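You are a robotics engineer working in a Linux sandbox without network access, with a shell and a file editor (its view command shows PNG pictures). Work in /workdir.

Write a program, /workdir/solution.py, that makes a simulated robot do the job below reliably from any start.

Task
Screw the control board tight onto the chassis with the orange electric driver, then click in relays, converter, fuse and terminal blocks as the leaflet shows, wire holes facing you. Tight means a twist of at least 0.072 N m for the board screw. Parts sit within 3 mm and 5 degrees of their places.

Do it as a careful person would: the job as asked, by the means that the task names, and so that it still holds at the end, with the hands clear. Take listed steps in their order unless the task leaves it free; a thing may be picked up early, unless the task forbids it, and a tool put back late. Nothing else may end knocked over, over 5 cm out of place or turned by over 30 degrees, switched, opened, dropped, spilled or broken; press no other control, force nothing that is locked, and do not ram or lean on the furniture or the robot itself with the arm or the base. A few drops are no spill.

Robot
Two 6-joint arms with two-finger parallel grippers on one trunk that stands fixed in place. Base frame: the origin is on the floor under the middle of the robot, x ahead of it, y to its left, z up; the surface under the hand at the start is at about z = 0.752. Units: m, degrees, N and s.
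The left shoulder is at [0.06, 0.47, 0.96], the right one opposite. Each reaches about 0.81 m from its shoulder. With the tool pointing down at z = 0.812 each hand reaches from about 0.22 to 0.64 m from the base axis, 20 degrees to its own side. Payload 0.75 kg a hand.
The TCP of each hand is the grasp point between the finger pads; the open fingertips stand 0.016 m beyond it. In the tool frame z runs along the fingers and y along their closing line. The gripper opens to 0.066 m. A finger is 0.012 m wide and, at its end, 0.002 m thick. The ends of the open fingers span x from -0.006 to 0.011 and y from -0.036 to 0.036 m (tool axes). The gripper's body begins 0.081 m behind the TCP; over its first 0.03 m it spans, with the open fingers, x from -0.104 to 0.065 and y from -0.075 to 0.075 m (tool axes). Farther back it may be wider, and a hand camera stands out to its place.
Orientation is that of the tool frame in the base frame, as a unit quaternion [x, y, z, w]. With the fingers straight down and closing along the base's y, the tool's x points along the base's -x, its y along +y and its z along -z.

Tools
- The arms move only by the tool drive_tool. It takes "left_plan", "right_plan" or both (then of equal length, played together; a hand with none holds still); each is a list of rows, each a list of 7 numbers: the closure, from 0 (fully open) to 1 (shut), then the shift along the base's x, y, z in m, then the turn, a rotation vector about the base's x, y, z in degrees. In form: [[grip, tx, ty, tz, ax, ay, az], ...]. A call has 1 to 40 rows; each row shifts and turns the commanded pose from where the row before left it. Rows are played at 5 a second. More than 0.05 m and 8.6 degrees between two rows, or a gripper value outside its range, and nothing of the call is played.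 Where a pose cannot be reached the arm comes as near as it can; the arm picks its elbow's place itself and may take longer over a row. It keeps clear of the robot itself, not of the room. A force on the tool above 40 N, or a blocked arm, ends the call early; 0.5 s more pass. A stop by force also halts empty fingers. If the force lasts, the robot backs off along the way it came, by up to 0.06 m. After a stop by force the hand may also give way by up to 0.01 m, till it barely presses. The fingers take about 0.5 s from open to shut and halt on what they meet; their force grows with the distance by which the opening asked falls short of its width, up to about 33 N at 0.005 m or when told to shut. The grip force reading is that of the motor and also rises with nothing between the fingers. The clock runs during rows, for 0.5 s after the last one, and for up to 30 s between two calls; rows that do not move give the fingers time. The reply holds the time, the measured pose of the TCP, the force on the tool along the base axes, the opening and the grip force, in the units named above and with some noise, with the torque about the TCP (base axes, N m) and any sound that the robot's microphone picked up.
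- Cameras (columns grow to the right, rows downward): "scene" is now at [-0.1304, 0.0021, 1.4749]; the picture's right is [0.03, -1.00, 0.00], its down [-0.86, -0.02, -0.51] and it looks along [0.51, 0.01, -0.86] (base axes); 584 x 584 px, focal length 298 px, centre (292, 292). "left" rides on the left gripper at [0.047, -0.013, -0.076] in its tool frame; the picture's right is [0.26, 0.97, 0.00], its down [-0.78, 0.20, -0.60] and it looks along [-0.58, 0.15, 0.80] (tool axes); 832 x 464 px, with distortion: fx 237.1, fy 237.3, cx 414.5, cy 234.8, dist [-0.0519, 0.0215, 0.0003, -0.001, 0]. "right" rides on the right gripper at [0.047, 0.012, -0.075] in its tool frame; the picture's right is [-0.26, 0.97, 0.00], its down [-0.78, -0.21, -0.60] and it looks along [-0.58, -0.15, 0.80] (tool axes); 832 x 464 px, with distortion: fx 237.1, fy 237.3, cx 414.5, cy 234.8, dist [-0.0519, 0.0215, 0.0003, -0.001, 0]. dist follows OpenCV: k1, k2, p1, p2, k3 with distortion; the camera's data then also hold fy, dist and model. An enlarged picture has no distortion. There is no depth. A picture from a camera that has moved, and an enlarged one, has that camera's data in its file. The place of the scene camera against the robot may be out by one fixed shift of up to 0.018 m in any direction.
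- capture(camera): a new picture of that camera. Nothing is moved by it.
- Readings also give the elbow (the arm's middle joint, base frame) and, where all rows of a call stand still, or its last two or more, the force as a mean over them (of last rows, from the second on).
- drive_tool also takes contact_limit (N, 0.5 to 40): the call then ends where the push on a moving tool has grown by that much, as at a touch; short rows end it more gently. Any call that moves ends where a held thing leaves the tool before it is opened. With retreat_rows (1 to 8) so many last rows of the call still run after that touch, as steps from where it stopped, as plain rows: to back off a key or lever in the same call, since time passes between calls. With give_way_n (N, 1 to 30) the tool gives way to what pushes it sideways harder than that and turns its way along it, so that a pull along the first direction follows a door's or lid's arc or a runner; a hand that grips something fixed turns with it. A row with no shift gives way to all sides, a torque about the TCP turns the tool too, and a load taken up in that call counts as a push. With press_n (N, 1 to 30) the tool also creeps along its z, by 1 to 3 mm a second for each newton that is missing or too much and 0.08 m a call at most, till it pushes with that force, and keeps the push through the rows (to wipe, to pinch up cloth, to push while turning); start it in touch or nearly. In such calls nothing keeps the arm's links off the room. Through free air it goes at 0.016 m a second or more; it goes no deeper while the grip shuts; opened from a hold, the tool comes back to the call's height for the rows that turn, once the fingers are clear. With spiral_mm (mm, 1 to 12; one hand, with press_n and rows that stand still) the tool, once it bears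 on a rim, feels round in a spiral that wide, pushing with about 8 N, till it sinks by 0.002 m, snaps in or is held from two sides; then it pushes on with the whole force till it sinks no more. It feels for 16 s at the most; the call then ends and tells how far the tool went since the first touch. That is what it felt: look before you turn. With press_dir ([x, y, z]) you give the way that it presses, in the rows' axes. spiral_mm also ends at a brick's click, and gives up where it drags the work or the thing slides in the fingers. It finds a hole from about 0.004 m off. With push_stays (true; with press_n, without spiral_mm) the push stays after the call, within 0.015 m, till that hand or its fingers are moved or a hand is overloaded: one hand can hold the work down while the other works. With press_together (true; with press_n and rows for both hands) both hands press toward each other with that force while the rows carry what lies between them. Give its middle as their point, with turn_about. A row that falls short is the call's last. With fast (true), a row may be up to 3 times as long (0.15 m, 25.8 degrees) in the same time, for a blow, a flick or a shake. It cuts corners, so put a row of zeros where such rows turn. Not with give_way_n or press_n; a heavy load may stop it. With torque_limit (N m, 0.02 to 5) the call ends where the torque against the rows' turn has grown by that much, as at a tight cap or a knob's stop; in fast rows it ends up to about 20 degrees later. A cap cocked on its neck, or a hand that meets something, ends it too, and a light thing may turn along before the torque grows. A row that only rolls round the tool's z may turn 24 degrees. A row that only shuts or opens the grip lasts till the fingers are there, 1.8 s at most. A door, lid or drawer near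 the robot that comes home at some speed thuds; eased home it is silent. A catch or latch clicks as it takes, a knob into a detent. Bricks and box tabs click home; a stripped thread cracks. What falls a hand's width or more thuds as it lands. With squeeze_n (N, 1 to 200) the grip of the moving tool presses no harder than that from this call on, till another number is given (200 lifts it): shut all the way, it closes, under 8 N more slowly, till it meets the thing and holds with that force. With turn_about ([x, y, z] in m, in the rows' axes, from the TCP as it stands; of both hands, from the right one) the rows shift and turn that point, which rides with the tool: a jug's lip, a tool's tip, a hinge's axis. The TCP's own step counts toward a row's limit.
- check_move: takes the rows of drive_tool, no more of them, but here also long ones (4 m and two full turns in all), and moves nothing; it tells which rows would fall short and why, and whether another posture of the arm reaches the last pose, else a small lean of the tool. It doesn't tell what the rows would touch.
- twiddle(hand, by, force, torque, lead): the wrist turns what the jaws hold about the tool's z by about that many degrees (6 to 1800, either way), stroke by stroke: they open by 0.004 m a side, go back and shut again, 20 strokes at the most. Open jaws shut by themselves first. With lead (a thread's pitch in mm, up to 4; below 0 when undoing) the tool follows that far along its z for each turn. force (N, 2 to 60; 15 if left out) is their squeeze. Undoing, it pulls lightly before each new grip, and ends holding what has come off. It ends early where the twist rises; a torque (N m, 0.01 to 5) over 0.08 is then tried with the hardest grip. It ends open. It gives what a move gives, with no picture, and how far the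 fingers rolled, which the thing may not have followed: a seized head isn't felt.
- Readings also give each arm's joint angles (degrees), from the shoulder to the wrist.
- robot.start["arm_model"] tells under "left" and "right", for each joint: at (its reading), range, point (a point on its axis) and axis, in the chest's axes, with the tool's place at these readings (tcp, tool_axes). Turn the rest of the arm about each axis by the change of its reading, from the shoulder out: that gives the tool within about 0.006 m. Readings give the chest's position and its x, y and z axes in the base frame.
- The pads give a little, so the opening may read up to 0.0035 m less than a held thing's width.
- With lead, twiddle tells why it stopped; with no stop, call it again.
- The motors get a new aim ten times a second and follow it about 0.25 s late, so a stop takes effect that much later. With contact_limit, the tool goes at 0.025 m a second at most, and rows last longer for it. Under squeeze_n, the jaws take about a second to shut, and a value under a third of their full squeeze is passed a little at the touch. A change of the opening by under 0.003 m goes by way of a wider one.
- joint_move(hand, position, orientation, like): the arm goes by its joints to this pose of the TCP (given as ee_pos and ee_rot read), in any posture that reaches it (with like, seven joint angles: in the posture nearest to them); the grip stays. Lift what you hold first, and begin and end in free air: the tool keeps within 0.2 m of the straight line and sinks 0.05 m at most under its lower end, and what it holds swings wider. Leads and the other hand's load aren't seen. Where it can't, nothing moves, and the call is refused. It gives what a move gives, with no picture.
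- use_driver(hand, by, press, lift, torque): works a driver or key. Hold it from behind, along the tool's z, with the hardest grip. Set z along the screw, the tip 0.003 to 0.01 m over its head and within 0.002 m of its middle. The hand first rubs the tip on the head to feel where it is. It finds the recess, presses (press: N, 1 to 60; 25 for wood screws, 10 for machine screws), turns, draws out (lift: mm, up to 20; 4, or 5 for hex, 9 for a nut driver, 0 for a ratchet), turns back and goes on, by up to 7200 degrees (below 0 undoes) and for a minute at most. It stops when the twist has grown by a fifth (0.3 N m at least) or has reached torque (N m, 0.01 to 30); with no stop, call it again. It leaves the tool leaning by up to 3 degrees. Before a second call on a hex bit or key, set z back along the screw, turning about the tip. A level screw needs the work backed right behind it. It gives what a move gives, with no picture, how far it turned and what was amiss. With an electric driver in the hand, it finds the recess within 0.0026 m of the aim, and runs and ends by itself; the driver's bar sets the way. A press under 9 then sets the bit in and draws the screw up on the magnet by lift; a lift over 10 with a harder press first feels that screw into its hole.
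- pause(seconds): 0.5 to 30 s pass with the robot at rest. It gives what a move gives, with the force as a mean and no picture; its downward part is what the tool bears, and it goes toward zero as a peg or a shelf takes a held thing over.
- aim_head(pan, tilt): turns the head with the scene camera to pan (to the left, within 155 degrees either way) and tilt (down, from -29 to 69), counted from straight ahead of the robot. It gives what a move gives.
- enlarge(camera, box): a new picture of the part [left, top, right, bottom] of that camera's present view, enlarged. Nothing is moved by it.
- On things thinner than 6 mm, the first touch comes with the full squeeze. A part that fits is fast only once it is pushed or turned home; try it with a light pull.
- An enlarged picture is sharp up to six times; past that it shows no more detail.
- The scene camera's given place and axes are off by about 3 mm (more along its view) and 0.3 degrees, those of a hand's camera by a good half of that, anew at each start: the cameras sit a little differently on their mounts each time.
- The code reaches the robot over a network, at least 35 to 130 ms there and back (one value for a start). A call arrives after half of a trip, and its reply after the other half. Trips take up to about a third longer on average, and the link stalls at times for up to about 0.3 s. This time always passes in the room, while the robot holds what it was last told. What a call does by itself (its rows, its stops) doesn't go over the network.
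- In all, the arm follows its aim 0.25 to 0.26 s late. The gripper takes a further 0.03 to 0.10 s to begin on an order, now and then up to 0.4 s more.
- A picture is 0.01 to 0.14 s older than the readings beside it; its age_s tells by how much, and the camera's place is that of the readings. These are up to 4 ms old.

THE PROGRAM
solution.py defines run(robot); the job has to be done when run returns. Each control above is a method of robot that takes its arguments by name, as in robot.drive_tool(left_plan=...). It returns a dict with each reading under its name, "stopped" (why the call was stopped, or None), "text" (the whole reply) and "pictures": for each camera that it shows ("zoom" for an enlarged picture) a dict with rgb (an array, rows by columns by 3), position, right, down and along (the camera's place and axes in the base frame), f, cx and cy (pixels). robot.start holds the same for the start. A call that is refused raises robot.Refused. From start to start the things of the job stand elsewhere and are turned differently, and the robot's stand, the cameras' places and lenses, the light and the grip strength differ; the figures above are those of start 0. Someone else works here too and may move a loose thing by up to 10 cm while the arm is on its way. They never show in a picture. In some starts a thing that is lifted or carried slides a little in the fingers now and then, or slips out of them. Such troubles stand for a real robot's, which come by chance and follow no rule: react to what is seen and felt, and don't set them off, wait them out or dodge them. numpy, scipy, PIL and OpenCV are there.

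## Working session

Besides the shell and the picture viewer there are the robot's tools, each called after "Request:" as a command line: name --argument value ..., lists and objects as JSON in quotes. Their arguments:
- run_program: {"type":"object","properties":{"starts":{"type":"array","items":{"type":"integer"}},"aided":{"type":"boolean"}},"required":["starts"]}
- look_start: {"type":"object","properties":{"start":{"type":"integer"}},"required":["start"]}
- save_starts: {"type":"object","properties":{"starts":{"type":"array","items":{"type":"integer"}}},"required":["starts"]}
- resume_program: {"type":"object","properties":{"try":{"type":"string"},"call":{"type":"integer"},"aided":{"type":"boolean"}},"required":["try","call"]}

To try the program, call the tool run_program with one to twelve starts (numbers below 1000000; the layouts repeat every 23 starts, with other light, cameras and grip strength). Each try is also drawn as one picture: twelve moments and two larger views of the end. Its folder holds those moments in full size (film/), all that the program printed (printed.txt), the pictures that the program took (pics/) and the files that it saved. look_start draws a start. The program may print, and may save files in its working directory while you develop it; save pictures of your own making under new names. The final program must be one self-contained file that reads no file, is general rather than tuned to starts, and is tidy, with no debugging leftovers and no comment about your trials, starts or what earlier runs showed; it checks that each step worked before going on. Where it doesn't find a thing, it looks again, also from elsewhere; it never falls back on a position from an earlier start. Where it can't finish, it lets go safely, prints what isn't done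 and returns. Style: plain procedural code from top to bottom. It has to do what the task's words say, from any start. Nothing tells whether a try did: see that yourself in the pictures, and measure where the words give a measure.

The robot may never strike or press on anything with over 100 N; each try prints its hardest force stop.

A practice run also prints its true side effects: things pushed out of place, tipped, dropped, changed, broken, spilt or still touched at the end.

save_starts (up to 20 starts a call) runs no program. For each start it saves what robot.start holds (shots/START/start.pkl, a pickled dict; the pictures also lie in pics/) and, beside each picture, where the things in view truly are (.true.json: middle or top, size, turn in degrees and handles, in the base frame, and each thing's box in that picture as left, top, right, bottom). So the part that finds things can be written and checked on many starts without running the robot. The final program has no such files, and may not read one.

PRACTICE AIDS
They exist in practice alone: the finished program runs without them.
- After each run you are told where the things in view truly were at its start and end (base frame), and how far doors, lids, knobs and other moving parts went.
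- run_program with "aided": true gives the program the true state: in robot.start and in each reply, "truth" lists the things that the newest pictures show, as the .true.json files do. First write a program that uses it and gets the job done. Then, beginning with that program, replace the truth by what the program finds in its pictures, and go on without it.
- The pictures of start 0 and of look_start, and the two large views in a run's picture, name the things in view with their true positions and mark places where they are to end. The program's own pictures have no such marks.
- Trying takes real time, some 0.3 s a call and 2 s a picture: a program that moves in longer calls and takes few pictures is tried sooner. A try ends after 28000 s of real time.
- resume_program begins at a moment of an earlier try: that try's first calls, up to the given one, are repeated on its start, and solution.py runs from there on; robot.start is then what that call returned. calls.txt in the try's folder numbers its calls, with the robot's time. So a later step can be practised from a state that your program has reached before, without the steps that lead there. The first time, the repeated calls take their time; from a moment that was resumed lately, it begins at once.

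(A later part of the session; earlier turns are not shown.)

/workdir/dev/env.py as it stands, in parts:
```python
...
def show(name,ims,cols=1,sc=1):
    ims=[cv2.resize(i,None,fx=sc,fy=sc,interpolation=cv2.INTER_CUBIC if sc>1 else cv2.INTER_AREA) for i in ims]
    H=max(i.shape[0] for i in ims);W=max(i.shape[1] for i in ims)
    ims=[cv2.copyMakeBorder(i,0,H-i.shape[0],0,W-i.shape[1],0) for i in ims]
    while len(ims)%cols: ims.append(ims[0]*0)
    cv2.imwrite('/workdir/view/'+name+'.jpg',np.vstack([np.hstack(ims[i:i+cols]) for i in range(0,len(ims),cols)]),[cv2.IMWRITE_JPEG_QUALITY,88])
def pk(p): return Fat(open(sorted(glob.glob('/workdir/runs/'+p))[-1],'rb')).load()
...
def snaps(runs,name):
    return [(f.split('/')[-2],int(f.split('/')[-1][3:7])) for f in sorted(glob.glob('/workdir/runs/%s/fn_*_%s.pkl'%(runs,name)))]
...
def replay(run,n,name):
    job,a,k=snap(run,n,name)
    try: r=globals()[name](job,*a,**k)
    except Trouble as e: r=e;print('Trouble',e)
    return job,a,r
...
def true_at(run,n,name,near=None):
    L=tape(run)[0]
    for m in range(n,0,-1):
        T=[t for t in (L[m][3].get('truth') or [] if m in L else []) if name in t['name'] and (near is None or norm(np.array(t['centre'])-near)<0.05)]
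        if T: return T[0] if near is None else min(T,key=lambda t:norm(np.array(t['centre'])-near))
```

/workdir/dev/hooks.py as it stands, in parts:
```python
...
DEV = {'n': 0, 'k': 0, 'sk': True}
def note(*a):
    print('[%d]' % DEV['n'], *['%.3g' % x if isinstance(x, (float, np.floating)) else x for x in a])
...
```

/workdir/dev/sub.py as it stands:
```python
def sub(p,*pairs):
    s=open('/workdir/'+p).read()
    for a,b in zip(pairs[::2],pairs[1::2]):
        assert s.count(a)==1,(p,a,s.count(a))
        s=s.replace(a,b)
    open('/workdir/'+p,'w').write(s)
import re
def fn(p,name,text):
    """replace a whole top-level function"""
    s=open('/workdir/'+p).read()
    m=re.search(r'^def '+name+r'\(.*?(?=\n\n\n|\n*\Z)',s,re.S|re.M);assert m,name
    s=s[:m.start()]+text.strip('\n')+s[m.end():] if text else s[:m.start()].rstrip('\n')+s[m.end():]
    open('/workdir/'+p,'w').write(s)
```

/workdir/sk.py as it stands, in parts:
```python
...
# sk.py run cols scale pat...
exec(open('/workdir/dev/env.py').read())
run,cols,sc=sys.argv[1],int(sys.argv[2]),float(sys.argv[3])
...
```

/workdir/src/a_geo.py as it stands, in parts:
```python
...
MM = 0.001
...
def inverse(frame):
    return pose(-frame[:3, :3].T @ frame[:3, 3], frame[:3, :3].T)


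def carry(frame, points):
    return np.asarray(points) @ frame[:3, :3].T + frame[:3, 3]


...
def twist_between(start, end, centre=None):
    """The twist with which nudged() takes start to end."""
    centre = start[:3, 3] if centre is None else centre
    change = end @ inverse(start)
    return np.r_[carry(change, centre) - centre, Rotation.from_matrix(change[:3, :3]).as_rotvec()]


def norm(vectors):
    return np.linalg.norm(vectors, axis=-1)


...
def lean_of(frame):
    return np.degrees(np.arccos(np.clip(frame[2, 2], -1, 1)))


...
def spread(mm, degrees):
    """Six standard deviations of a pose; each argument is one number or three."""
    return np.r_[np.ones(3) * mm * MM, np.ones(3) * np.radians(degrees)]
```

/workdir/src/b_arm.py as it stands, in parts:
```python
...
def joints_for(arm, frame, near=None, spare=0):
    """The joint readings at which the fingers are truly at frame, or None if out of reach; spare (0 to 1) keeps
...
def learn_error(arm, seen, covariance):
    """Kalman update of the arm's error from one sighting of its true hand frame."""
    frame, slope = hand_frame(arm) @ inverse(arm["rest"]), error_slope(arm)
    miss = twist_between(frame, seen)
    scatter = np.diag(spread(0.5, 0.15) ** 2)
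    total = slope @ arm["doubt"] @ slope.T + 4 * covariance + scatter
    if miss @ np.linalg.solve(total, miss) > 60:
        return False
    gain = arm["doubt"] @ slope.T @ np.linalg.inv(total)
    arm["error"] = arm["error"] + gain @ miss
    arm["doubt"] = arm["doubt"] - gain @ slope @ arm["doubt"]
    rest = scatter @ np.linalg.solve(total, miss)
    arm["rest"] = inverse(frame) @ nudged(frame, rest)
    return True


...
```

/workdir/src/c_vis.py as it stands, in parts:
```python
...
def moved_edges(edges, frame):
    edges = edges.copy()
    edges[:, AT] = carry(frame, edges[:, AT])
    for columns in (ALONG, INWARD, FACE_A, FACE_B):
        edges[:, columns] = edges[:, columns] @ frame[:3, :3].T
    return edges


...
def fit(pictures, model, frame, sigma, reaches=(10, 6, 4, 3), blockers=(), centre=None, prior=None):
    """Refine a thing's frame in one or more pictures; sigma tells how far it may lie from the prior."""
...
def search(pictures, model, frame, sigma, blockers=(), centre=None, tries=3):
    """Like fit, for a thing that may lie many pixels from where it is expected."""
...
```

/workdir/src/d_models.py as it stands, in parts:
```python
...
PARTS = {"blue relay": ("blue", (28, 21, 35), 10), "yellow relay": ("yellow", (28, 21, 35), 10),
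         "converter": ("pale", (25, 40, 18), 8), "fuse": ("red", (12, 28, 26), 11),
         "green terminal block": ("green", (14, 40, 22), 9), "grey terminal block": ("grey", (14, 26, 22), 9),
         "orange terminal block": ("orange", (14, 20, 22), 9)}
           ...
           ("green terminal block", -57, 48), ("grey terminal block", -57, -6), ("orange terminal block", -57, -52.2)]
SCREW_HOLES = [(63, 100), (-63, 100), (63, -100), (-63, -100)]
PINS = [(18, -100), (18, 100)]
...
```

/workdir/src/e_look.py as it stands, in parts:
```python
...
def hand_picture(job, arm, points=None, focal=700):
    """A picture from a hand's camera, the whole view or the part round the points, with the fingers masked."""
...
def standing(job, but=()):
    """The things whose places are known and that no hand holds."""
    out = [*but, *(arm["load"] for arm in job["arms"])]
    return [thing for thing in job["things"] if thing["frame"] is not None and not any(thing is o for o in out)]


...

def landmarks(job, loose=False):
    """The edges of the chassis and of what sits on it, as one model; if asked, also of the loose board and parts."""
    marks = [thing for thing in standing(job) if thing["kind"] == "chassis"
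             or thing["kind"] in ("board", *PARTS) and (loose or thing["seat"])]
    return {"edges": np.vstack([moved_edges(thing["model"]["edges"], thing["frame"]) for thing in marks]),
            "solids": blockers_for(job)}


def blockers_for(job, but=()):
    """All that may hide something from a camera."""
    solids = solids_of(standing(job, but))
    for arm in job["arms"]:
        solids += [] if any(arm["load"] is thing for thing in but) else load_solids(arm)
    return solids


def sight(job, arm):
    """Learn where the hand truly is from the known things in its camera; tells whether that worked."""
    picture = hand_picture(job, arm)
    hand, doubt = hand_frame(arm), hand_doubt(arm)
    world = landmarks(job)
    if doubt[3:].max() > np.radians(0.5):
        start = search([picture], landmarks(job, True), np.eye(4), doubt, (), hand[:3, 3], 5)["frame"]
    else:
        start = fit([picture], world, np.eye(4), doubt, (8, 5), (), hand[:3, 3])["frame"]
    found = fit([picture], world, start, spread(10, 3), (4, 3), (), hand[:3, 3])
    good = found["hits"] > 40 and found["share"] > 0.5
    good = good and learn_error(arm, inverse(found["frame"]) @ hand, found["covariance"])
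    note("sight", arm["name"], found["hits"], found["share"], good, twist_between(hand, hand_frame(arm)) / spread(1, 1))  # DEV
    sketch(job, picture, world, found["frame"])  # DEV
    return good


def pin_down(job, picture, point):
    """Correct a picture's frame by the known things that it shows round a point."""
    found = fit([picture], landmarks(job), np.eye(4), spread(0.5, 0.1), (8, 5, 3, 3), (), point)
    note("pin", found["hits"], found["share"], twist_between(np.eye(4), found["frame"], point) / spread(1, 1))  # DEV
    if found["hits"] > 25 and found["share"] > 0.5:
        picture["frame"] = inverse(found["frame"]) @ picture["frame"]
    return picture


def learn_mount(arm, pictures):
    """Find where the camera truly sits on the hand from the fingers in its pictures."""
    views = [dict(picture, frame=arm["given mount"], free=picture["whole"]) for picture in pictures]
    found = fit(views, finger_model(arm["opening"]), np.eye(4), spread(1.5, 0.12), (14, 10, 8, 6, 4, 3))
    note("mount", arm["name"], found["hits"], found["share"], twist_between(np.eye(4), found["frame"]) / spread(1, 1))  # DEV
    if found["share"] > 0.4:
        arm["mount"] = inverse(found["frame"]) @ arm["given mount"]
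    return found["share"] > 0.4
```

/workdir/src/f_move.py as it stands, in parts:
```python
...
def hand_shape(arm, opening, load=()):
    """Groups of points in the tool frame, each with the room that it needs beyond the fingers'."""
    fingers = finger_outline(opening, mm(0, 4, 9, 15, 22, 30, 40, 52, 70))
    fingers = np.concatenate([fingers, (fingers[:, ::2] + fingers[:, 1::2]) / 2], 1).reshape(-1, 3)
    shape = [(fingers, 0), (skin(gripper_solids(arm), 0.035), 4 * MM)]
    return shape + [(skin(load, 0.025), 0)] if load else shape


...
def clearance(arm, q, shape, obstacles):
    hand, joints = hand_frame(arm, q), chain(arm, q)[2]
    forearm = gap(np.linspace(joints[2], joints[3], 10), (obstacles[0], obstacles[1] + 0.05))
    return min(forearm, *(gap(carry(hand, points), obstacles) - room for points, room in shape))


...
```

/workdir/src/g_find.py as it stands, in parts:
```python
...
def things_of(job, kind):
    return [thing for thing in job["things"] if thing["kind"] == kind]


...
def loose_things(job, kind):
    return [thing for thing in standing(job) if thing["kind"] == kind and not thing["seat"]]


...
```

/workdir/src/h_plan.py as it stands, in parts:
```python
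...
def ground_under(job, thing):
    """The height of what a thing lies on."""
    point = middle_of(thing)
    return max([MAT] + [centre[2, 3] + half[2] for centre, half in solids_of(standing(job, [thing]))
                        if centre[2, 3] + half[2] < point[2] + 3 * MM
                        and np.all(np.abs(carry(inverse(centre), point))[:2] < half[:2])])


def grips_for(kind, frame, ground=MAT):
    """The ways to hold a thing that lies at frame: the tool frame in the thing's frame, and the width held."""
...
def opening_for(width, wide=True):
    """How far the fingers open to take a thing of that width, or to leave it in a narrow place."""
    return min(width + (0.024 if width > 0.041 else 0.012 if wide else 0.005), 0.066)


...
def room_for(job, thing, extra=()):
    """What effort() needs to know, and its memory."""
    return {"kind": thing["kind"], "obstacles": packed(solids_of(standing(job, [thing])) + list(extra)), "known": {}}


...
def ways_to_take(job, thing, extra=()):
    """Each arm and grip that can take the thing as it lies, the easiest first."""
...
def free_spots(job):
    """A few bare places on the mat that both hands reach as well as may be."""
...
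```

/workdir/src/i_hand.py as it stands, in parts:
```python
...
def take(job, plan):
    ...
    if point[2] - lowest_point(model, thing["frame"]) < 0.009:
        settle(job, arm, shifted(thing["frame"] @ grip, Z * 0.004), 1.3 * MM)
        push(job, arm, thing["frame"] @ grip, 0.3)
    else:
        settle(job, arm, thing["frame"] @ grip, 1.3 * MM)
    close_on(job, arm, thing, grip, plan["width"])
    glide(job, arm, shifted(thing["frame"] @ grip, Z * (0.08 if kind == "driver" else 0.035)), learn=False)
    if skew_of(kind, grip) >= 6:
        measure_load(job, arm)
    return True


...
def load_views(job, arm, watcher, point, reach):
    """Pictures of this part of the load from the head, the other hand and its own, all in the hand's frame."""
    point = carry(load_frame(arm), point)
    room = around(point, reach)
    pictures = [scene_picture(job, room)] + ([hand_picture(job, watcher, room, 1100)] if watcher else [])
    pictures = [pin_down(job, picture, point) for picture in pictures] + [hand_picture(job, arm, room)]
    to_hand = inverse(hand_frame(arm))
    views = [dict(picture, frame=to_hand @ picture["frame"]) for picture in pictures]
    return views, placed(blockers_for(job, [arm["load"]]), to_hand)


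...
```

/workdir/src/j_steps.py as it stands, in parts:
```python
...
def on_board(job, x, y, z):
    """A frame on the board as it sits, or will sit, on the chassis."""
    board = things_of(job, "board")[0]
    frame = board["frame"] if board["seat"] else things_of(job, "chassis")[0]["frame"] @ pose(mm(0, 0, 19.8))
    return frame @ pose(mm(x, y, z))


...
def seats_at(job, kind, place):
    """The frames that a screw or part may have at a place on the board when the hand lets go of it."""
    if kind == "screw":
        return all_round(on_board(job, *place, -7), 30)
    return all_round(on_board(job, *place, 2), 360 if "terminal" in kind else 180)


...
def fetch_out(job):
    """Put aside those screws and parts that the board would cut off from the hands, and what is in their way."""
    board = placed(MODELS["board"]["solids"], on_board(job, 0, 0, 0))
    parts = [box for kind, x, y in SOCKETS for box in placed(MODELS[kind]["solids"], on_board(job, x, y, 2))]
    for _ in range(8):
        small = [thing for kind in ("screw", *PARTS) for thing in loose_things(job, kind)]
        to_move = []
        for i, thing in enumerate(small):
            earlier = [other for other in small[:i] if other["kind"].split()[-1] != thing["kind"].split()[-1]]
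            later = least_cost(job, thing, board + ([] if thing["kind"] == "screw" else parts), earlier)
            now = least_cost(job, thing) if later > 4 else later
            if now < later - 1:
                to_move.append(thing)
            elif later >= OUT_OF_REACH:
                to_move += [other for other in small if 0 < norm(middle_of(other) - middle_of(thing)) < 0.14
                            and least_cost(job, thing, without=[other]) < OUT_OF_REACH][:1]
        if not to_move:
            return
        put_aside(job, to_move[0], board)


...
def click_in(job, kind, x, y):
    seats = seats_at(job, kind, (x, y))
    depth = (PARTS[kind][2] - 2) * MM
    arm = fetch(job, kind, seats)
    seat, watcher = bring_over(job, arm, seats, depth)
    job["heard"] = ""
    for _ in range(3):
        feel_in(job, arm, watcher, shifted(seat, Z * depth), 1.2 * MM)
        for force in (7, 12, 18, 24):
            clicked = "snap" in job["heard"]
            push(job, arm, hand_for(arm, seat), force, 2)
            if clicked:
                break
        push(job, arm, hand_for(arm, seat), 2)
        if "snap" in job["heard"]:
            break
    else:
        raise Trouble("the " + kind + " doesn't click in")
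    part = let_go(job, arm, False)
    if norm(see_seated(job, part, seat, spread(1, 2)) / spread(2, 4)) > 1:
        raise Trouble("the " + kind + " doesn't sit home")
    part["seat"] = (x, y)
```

View /workdir/view/a.jpg

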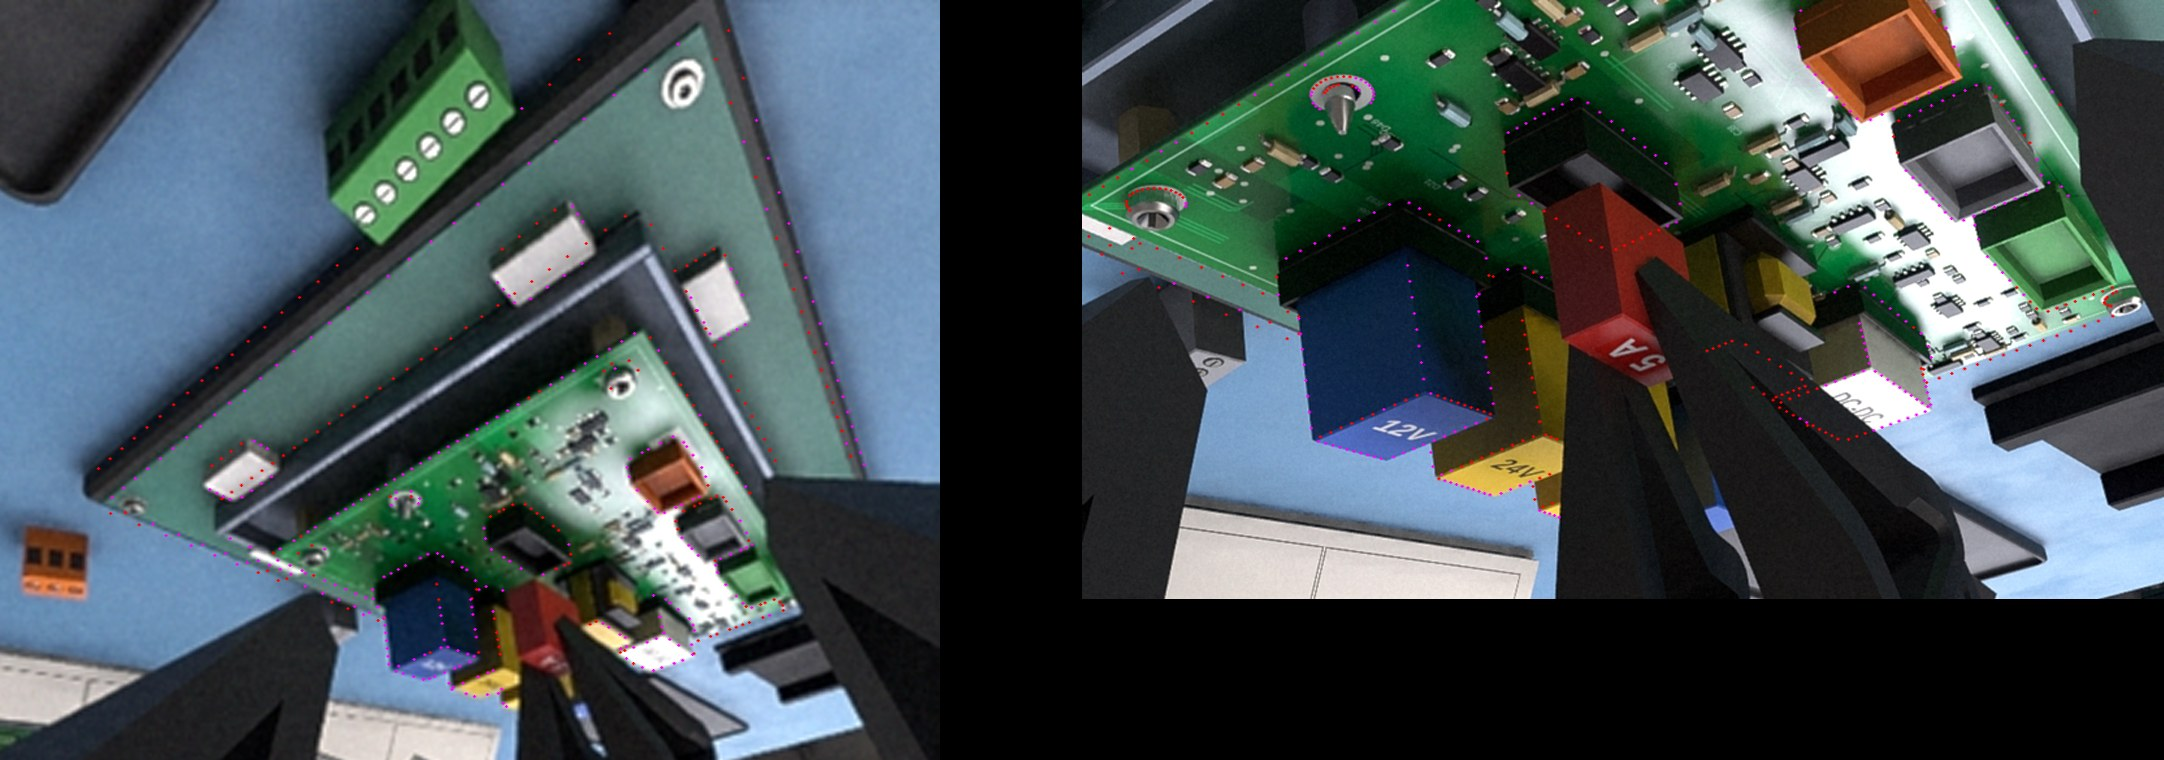

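```bash
cd /workdir; cat > /tmp/e.py <<'E'
exec(open('/workdir/dev/sub.py').read())
fn('src/e_look.py','landmarks','''
def landmarks(job, loose=False, but=()):
    """The edges of the chassis and of what sits on it, as one model; if asked, also of the loose board and parts."""
    marks = [thing for thing in standing(job, but) if thing["kind"] == "chassis"
             or thing["kind"] in ("board", *PARTS) and (loose or thing["seat"])]
    return {"edges": np.vstack([moved_edges(thing["model"]["edges"], thing["frame"]) for thing in marks]),
            "solids": blockers_for(job)}
''')
sub('src/e_look.py','start = fit([picture], world, np.eye(4), doubt, (8, 5), (), hand[:3, 3])','start = fit([picture], world, np.eye(4), 2 * doubt, (12, 8, 6, 5), (), hand[:3, 3])',
'found["hits"] > 40 and found["share"] > 0.5','found["hits"] > 40 and found["share"] > 0.45')
fn('src/e_look.py','pin_down','''
def pin_down(job, picture, point):
    """Correct a picture's frame by the known things that it shows round a point. The chassis has some play in its
    fixture, so over the seated board only that counts."""
    board = things_of(job, "board")[0]
    over_board = board["seat"] and norm(point[:2] - board["frame"][:2, 3]) < 0.15
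    world = landmarks(job, but=things_of(job, "chassis") if over_board else ())
    wide = int(np.clip(4 * MM * picture["f"] / norm(point - picture["frame"][:3, 3]), 10, 22))
    found = fit([picture], world, np.eye(4), spread(0.7, 0.15), (8, 5, 3, 3), (), point)
    if found["share"] < 0.6:
        other = fit([picture], world, np.eye(4), spread(2, 0.4), (wide, wide, 12, 8, 5, 3, 3), (), point)
        found = other if other["hits"] > 1.2 * found["hits"] else found
    note("pin", found["hits"], found["share"], twist_between(np.eye(4), found["frame"], point) / spread(1, 1))  # DEV
    if found["hits"] > 25 and found["share"] > 0.4:
        picture["frame"] = inverse(found["frame"]) @ picture["frame"]
    return picture
''')
sub('src/b_arm.py','spread(0.5, 0.15) ** 2','spread(0.8, 0.2) ** 2')
sub('src/i_hand.py','''    pictures = [pin_down(job, picture, point) for picture in pictures] + [hand_picture(job, arm, room)]
''','''    pictures = [pin_down(job, picture, point) for picture in pictures + [hand_picture(job, arm, room)]]
''')
sub('src/j_steps.py','on_board(job, *place, 2), 360','on_board(job, *place, SOCKET_FLOOR), 360','on_board(job, x, y, 2))]','seats_at(job, kind, (x, y))[0])]','(PARTS[kind][2] - 2)','(PARTS[kind][2] - SOCKET_FLOOR)')
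sub('src/d_models.py','SCREW_HOLES = ','SOCKET_FLOOR = 2.7\nSCREW_HOLES = ')
E
python3 /tmp/e.py; cat > dev/tload.py <<'E'
exec(open('/workdir/dev/env.py').read())
run=sys.argv[1];lo,hi=int(sys.argv[2]),int(sys.argv[3])
for _,n in snaps(run,'measure_load'):
    if not lo<=n<=hi: continue
    o=io.StringIO()
    with contextlib.redirect_stdout(o): job,a,F=replay(run,n,'measure_load')
    arm=a[0];th=arm['load'];m=carry(F,th['model']['middle']);t=true_at(run,DEV['n'],th['kind'].split()[-1] if 'term' not in th['kind'] else th['kind'],m)
    B=on_board(job,0,0,0);loc=inverse(B)@F;c=np.array(true_at(run,DEV['n'],'chassis')['centre'][:2]+[0.7721])
    if t: print(n,th['kind'],arm['name'][0],int(len(a)>1 and a[1] is not None),((carry(inverse(B),m)-(np.array(t['centre'])-c))*1000).round(1),'lean %.1f'%lean_of(loc),t['tilt'],' '.join(l.split()[2]+'/'+l.split()[3][1:4] for l in o.getvalue().split('\n') if l))
E
python3 dev/tload.py 022_start0 560 900; cat > /tmp/a.py <<'E'
exec(open('/workdir/dev/env.py').read())
job,_=pk('022_start0/job_0927*');th=loose_things(job,'fuse')[0];print(th['frame'],th['marks'],ground_under(job,th))
G=grips_for('fuse',th['frame']);print(len(G));room=room_for(job,th)
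for g,w in G[::2]:
    h=th['frame']@g;qs=[joints_for(a,h,spare=1) for a in job['arms']]
    print(h[:3,2],w,[None if q is None else round(1000*clearance(a,q,hand_shape(a,opening_for(w)),room['obstacles']),1) for a,q in zip(job['arms'],qs)])
print(len(ways_to_take(job,th)),free_spots(job))
E
python3 /tmp/a.py | sed 's/np.float64//g'
```

```text
562 yellow relay l 1 [ 1.2 -0.5  0.4] lean 0.6 1 435/.88 104/.71 89/.87 115/.85
570 yellow relay l 1 [ 0.9 -0.6  1.1] lean 1.3 1 434/.87 92/.66 77/.74 114/.87
583 yellow relay l 1 [1.2 0.1 0.9] lean 2.6 2 423/.85 95/.66 81/.81 106/.86
596 yellow relay l 1 [ 0.9 -0.8  1. ] lean 2.0 2 418/.84 98/.66 74/.82 105/.85
608 yellow relay l 1 [ 1.2 -0.6  0.6] lean 2.8 3 434/.85 97/.67 69/.71 103/.83
620 yellow relay l 1 [0.7 0.  1.1] lean 1.2 1 437/.83 103/.70 68/.73 103/.85
631 yellow relay l 1 [ 0.9 -0.7  0.5] lean 0.7 1 443/.83 114/.72 75/.73 101/.82
638 yellow relay l 0 [0.  0.2 0.4] lean 0.8 1 511/.87 112/.83 68/.97
643 yellow relay l 0 [-1.5  0.3  1.1] lean 1.8 1 3/ 0/ 46/.60
685 yellow relay r 0 [1.  0.  0.5] lean 1.7 1 406/.84 77/.69 39/.81
711 blue relay l 0 [-0.3 -0.1  0.1] lean 0.4 1 87/.80 7/ 61/.89
735 blue relay r 1 [-0.9 -0.7  0.9] lean 2.9 0 99/.87 193/.80 55/.66 66/.67
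746 blue relay r 1 [-2.1 -0.9  1.9] lean 3.2 1 105/.92 183/.79 40/.63 56/.58
775 converter l 1 [-0.2 -0.2  1.4] lean 1.8 1 330/.81 145/.52 63/.77 76/.48
806 fuse l 1 [ 0.8 -3.4  0.9] lean 3.9 2 325/.85 134/.33 91/.67 51/.39
810 fuse l 1 [ 0.6 -3.5  0.8] lean 4.9 3 361/.91 139/.33 126/.82 52/.40
821 fuse l 1 [ 0.2 -3.   1.4] lean 2.9 1 315/.87 131/.31 87/.64 49/.39
837 fuse l 1 [ 0.7 -1.7  2.1] lean 2.9 3 298/.86 150/.35 89/.66 58/.45
851 fuse l 1 [ 0.6 -1.9  1.3] lean 2.4 3 314/.9 127/.30 91/.68 67/.53
864 fuse l 1 [ 0.6 -2.8  2.1] lean 2.7 4 293/.85 154/.37 85/.64 59/.47
880 fuse l 1 [ 0.7 -3.2  1. ] lean 2.8 2 307/.87 131/.31 89/.65 51/.40
894 fuse l 1 [ 1.1 -1.6  2.1] lean 3.0 5 287/.85 169/.4 90/.68 63/.52
[[-0.   -0.65  0.76  0.29]
 [-0.   -0.76 -0.65  0.16]
 [ 1.   -0.    0.    0.75]
 [ 0.    0.    0.    1.  ]] [1. 0.] 0.74
34
[ 0.66 -0.56 -0.5 ] 0.028 [None, None]
[ 0.54 -0.46 -0.71] 0.028 [None, None]
[ 0.38 -0.32 -0.87] 0.028 [(-9.7), None]
[ 0.2  -0.17 -0.97] 0.028 [(-7.3), None]
[ 0.  0. -1.] 0.028 [(-7.5), None]
[-0.2   0.17 -0.97] 0.028 [None, None]
[-0.38  0.33 -0.87] 0.028 [None, None]
[-0.54  0.46 -0.71] 0.028 [None, None]
[-0.66  0.56 -0.5 ] 0.028 [None, None]
[-0.6   0.52 -0.61] 0.028 [(-27.9), None]
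[-0.46  0.4  -0.79] 0.028 [(-9.0), None]
[-0.29  0.25 -0.92] 0.028 [(-9.3), None]
[-0.1   0.09 -0.99] 0.028 [(-7.5), None]
[ 0.1  -0.08 -0.99] 0.028 [(-7.7), None]
[ 0.29 -0.25 -0.92] 0.028 [(-7.5), None]
[ 0.46 -0.4  -0.79] 0.028 [(-9.1), None]
[ 0.6  -0.52 -0.61] 0.028 [(-8.6), None]
0 [array([0.27, 0.  , 0.74]), array([ 0.27, -0.07,  0.74]), array([0.27, 0.07, 0.74]), array([ 0.27, -0.14,  0.74]), array([0.6 , 0.  , 0.74]), array([0.27, 0.21, 0.74]), array([ 0.27, -0.22,  0.74])]
```

```bash
cd /workdir; cat > /tmp/e.py <<'E'
exec(open('/workdir/dev/sub.py').read())
sub('src/e_look.py','''    wide = int(np.clip(4 * MM * picture["f"] / norm(point - picture["frame"][:3, 3]), 10, 22))
''','','other = fit([picture], world, np.eye(4), spread(2, 0.4), (wide, wide, 12, 8, 5, 3, 3), (), point)','other = search([picture], world, np.eye(4), spread(2, 0.4), (), point)')
E
python3 /tmp/e.py; python3 dev/tload.py 022_start0 770 840; cat > rp.py <<'E'
# rp.py run fn cols scale n...
exec(open('/workdir/dev/env.py').read())
DEV['sk']=[]
for n in sys.argv[5:]: replay(sys.argv[1],int(n),sys.argv[2])
show('a',DEV['sk'],int(sys.argv[3]),float(sys.argv[4]))
E
python3 rp.py 022_start0 measure_load 3 0.8 746 775 | grep load
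```

```text
775 converter l 1 [-0.2 -0.2  1.4] lean 1.7 1 330/.81 148/.53 63/.77 75/.48
806 fuse l 1 [ 0.8 -3.4  0.9] lean 3.9 2 325/.85 134/.33 91/.67 51/.39
810 fuse l 1 [ 0.6 -3.5  0.8] lean 4.9 3 361/.91 139/.33 126/.82 52/.40
821 fuse l 1 [ 0.2 -3.   1.4] lean 2.9 1 315/.87 131/.31 87/.64 49/.39
837 fuse l 1 [ 0.9 -2.5  1.6] lean 2.5 3 298/.86 160/.40 89/.66 59/.48
[749] load 56 0.589 [-0.02  0.14 -0.46 -0.19 -1.27 -0.04] tip [-0.49  0.2  -0.38]
[778] load 75 0.481 [-2.11  0.21 -0.59 -0.44  0.57 -0.11] tip [-1.98  0.29 -0.66]
```

View /workdir/view/a.jpg

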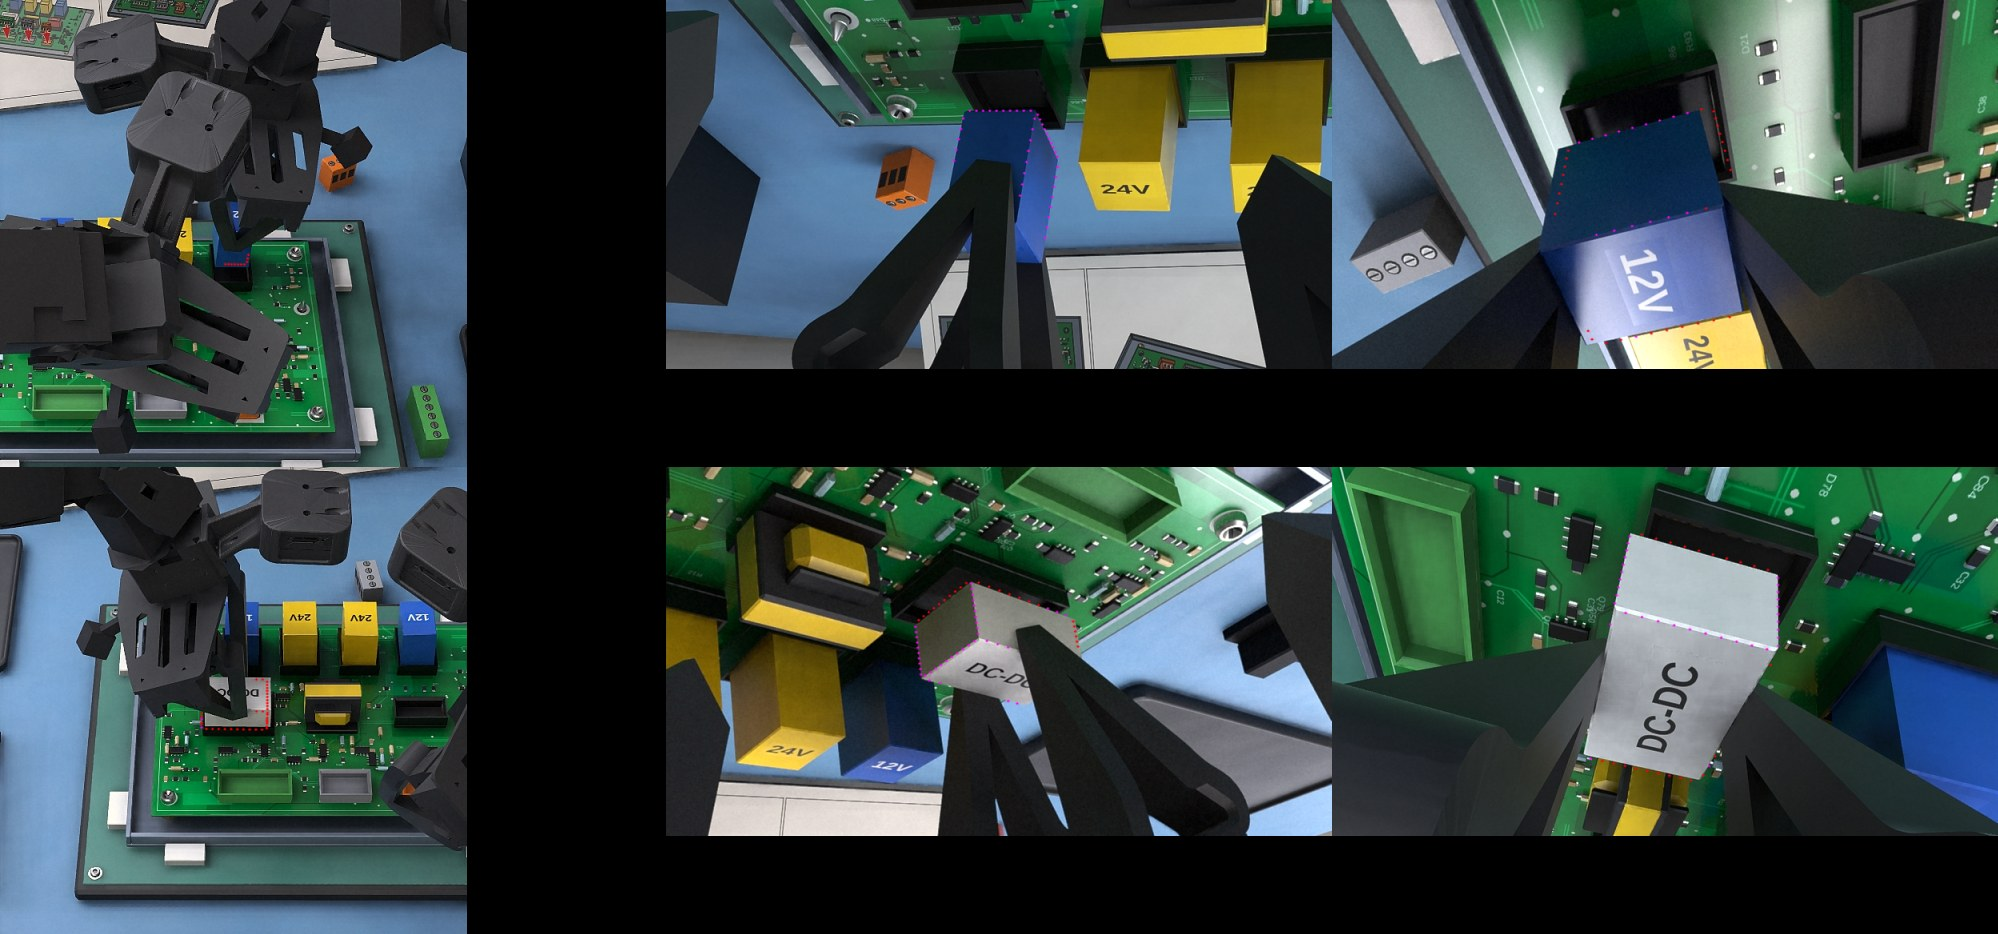

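```bash
cd /workdir && wc -l src/*.py && cat build.sh && cat dev/full.py && cat dev/cfg.json && cat src/a_geo.py src/b_arm.py
```

```text
    82 src/a_geo.py
   133 src/b_arm.py
   263 src/c_vis.py
   147 src/d_models.py
   201 src/e_look.py
   282 src/f_move.py
   321 src/g_find.py
   209 src/h_plan.py
   277 src/i_hand.py
   281 src/j_steps.py
   133 src/z_run.py
  2329 total
#!/bin/bash
# build.sh <dev script>: development build
cd /workdir && cat src/[a-z]_*.py dev/hooks.py "$@" > solution.py && python3 -c "import ast;ast.parse(open('solution.py').read())" && python3 -c "exec(open('solution.py').read())"

import traceback, json
def run(robot):
    real = sys.stdout
    robot = begin(robot)
    cfg = json.load(open('/workdir/dev/cfg.json'))
    if robot.start['t'] > 0: job = load(robot, cfg['resume'])
    else: job = new_job(robot); job['at'] = 0
    steps = steps_of(job)[:cfg.get('upto', 99)]
    try:
        if robot.start['t'] > 0 and cfg.get('tidy'): tidy_up(job)
        while job['at'] < len(steps):
            note('STEP', job['at'], steps[job['at']][0])
            if not attempt(job, *steps[job['at']]): break
            job['at'] += 1; save(job, 'step%02d' % job['at'])
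        stand_down(job)
    except Exception:
        traceback.print_exc(file=sys.stdout); save(job, 'crash')
    save(job, 'end')
    sys.stdout = real
    print('done', job['at'], 'of', len(steps))
    print(''.join([l for l in open('out.txt') if l.startswith(('While', 'Traceback'))][:8]))
{"resume":"019_start0/job_*step09.pkl"}
import cv2
import numpy as np
from scipy.spatial.transform import Rotation

cv2.setNumThreads(1)

MM = 0.001
X, Y, Z = np.eye(3)


# ------------------------------------------------------------------ poses (4 x 4 matrices)

def turn(axis, degrees):
    """Rotation matrix about a unit axis."""
    x, y, z = axis
    k = np.array([[0, -z, y], [z, 0, -x], [-y, x, 0]])
    a = np.radians(degrees)
    return np.eye(3) + np.sin(a) * k + (1 - np.cos(a)) * (k @ k)


def pose(position=(0, 0, 0), rotation=None):
    out = np.eye(4)
    out[:3, 3] = position
    if rotation is not None:
        out[:3, :3] = rotation
    return out


def inverse(frame):
    return pose(-frame[:3, :3].T @ frame[:3, 3], frame[:3, :3].T)


def carry(frame, points):
    return np.asarray(points) @ frame[:3, :3].T + frame[:3, 3]


def shifted(frame, by):
    return pose(frame[:3, 3] + by, frame[:3, :3])


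def nudged(frame, twist, centre=None):
    """The frame shifted by twist[:3] and turned by twist[3:] (radians) about centre."""
    centre = frame[:3, 3] if centre is None else centre
    rotation = cv2.Rodrigues(np.array(twist[3:], float))[0]
    return pose(rotation @ (frame[:3, 3] - centre) + centre + twist[:3], rotation @ frame[:3, :3])


def twist_between(start, end, centre=None):
    """The twist with which nudged() takes start to end."""
    centre = start[:3, 3] if centre is None else centre
    change = end @ inverse(start)
    return np.r_[carry(change, centre) - centre, Rotation.from_matrix(change[:3, :3]).as_rotvec()]


def norm(vectors):
    return np.linalg.norm(vectors, axis=-1)


def unit(vectors):
    return vectors / np.maximum(norm(vectors), 1e-12)[..., None]


def wrap(degrees, period=360):
    return (degrees + period / 2) % period - period / 2


def yaw_of(frame):
    return np.degrees(np.arctan2(frame[1, 0] - frame[0, 1], frame[0, 0] + frame[1, 1]))


def lean_of(frame):
    return np.degrees(np.arccos(np.clip(frame[2, 2], -1, 1)))


def upright(position, yaw):
    return pose(position, turn(Z, yaw))


def spread(mm, degrees):
    """Six standard deviations of a pose; each argument is one number or three."""
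    return np.r_[np.ones(3) * mm * MM, np.ones(3) * np.radians(degrees)]


# ------------------------------------------------------------------ the arms
# Joint vectors are in degrees: heading, shoulder, elbow, forearm roll, wrist pitch, wrist roll.

UPPER_ARM, FOREARM, HAND = np.array([0.06, 0, 0.3]), 0.3, 0.19975
JOINT_LOW = np.array([-170, -60, 17, -170, -100, -172])
JOINT_HIGH = np.array([170, 69.7, 165, 170, 123, 172])
JOINT_SPARE = np.array([3, 1, 6, 5, 4, 5])
JOINT_STIFFNESS = np.radians([60, 300, 230, 80, 120, 20])       # N m for each degree
# How a hand truly lies against its readings: base twist, joint offsets, sag under gravity, tool twist.
ERROR_SIGMA = np.r_[spread(9, 0.4), np.radians([0.6, 1, 1, 2, 2, 3]), np.radians([1, 1.5, 0.6, 0.6]), spread(3, 0.7)]


def new_arm(name, side, start):
    return {"name": name, "side": side, "signs": np.array([-side, 1, 1, -side, 1, -side]),
            "shoulder": np.round(np.add(start["chest position"], start["arm_model"][name]["point"][1]), 3),
            "error": np.zeros(len(ERROR_SIGMA)), "doubt": np.diag(ERROR_SIGMA ** 2), "rest": np.eye(4),
            "bias": np.zeros((2, 6)), "aim": None, "in step": False, "grip": 0.0, "gains": None,
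            "load": None, "hold": np.eye(4), "width": 0.0}


def chain(arm, q):
    """The tool frame, the six joint axes and a point on each of them."""
    waist = turn(Z, q[0])
    fore = waist @ turn(Y, q[1] + q[2])
    rolled = fore @ turn(Z, q[3])
    tool = rolled @ turn(Y, q[4]) @ turn(Z, q[5])
    elbow = arm["shoulder"] + waist @ turn(Y, q[1]) @ UPPER_ARM
    wrist = elbow + fore[:, 2] * FOREARM
    axes = np.array([Z, waist[:, 1], waist[:, 1], fore[:, 2], rolled[:, 1], tool[:, 2]])
    points = np.array([arm["shoulder"], arm["shoulder"], elbow, wrist, wrist, wrist])
    return pose(wrist + tool[:, 2] * HAND, tool), axes, points


def jacobian(arm, q, point=None):
    """Twist of a point on the hand for each radian of each joint."""
    tool, axes, points = chain(arm, q)
    return np.c_[np.cross(axes, (tool[:3, 3] if point is None else point) - points), axes].T


def gravity_levers(arm, q):
    """A measure of the arm's own weight on each joint."""
    tool, axes, points = chain(arm, q)
    elbow, wrist = points[2], points[3]
    levers = wrist + 0.09 * tool[:3, 2] - points
    levers[:3] += 0.8 * ((elbow + wrist) / 2 - points[:3])
    levers[1] += 0.6 * (elbow - points[1])
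    return (levers[:, 0] * axes[:, 1] - levers[:, 1] * axes[:, 0]) * [0, 1, 1, 10, 10, 0]


def bent(arm, q):
    error = arm["error"]
    return np.degrees(error[6:12] + np.r_[0, error[12:16], 0] * gravity_levers(arm, q))


def error_frames(arm):
    error = arm["error"]
    return nudged(np.eye(4), error[:6], arm["shoulder"]), nudged(np.eye(4), error[16:]) @ arm["rest"]


def hand_frame(arm, q=None):
    """Where the fingers truly are at these joint readings."""
    q = arm["q"] if q is None else q
    base, tool = error_frames(arm)
    return base @ chain(arm, q + bent(arm, q))[0] @ tool


def ideal_joints(arm, tool, near):
    wrist = tool[:3, 3] - tool[:3, 2] * HAND - arm["shoulder"]
    upper = norm(UPPER_ARM)
    fold = (wrist @ wrist - upper ** 2 - FOREARM ** 2) / (2 * upper * FOREARM)
    if abs(fold) > 1:
        return None
    fold, crook = np.arccos(fold), np.arctan2(UPPER_ARM[0], UPPER_ARM[2])
    rise = np.arctan2(norm(wrist[:2]), wrist[2]) - np.arctan2(FOREARM * np.sin(fold), upper + FOREARM * np.cos(fold))
    q = np.degrees([np.arctan2(wrist[1], wrist[0]), rise - crook, fold + crook])
    m = (turn(Z, q[0]) @ turn(Y, q[1] + q[2])).T @ tool[:3, :3]
    end = np.degrees([np.arctan2(m[1, 2], m[0, 2]), np.arccos(np.clip(m[2, 2], -1, 1)), np.arctan2(m[2, 1], -m[2, 0])])
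    flipped = wrap(end * [1, -1, 1] + [180, 0, 180])
    roll = 0 if near is None else near[3]
    return np.r_[q, end if abs(end[0] - roll) <= abs(flipped[0] - roll) else flipped]


def joints_for(arm, frame, near=None, spare=0):
    """The joint readings at which the fingers are truly at frame, or None if out of reach; spare (0 to 1) keeps
    some of each joint's range in hand."""
    base, tool = error_frames(arm)
    q = ideal_joints(arm, inverse(base) @ frame @ inverse(tool), near)
    if q is None:
        return None
    q = q - bent(arm, q - bent(arm, q))
    return q if np.all(np.minimum(q - JOINT_LOW, JOINT_HIGH - q) > spare * JOINT_SPARE) else None


def error_slope(arm):
    """The hand's twist for a change of each number of the arm's error."""
    frame, moves = hand_frame(arm), jacobian(arm, arm["q"])
    base = np.eye(6)
    base[:3, 3:] = np.cross(np.eye(3), frame[:3, 3] - arm["shoulder"]).T
    return np.hstack([base, moves, (moves * gravity_levers(arm, arm["q"]))[:, 1:5], np.kron(np.eye(2), frame[:3, :3])])


def learn_error(arm, seen, covariance):
    """Kalman update of the arm's error from one sighting of its true hand frame."""
    frame, slope = hand_frame(arm) @ inverse(arm["rest"]), error_slope(arm)
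    miss = twist_between(frame, seen)
    scatter = np.diag(spread(0.8, 0.2) ** 2)
    total = slope @ arm["doubt"] @ slope.T + 4 * covariance + scatter
    if miss @ np.linalg.solve(total, miss) > 60:
        return False
    gain = arm["doubt"] @ slope.T @ np.linalg.inv(total)
    arm["error"] = arm["error"] + gain @ miss
    arm["doubt"] = arm["doubt"] - gain @ slope @ arm["doubt"]
    rest = scatter @ np.linalg.solve(total, miss)
    arm["rest"] = inverse(frame) @ nudged(frame, rest)
    return True


def sharpen_joints(arm, q, tool):
    """Joint readings and the tool's reading are both rounded; together they tell more."""
    grain = spread(0.1, 0.035)
    rows = np.vstack([jacobian(arm, q) / grain[:, None], np.eye(6) / np.radians(0.05)])
    miss = np.r_[twist_between(chain(arm, q)[0], tool) / grain, np.zeros(6)]
    return q + np.degrees(np.linalg.lstsq(rows, miss, rcond=None)[0])


def take_readings(job, reply):
    for arm in job["arms"]:
        name = arm["name"]
        tool = pose(reply[name + "_ee_pos"], Rotation.from_quat(reply[name + "_ee_rot"]).as_matrix())
        arm["q"] = sharpen_joints(arm, np.delete(reply[name + "_joint angles"], 2) * arm["signs"], tool)
        arm["opening"], arm["force"] = reply[name + "_opening"], np.array(reply[name + "_contact_force"])
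    return reply
```

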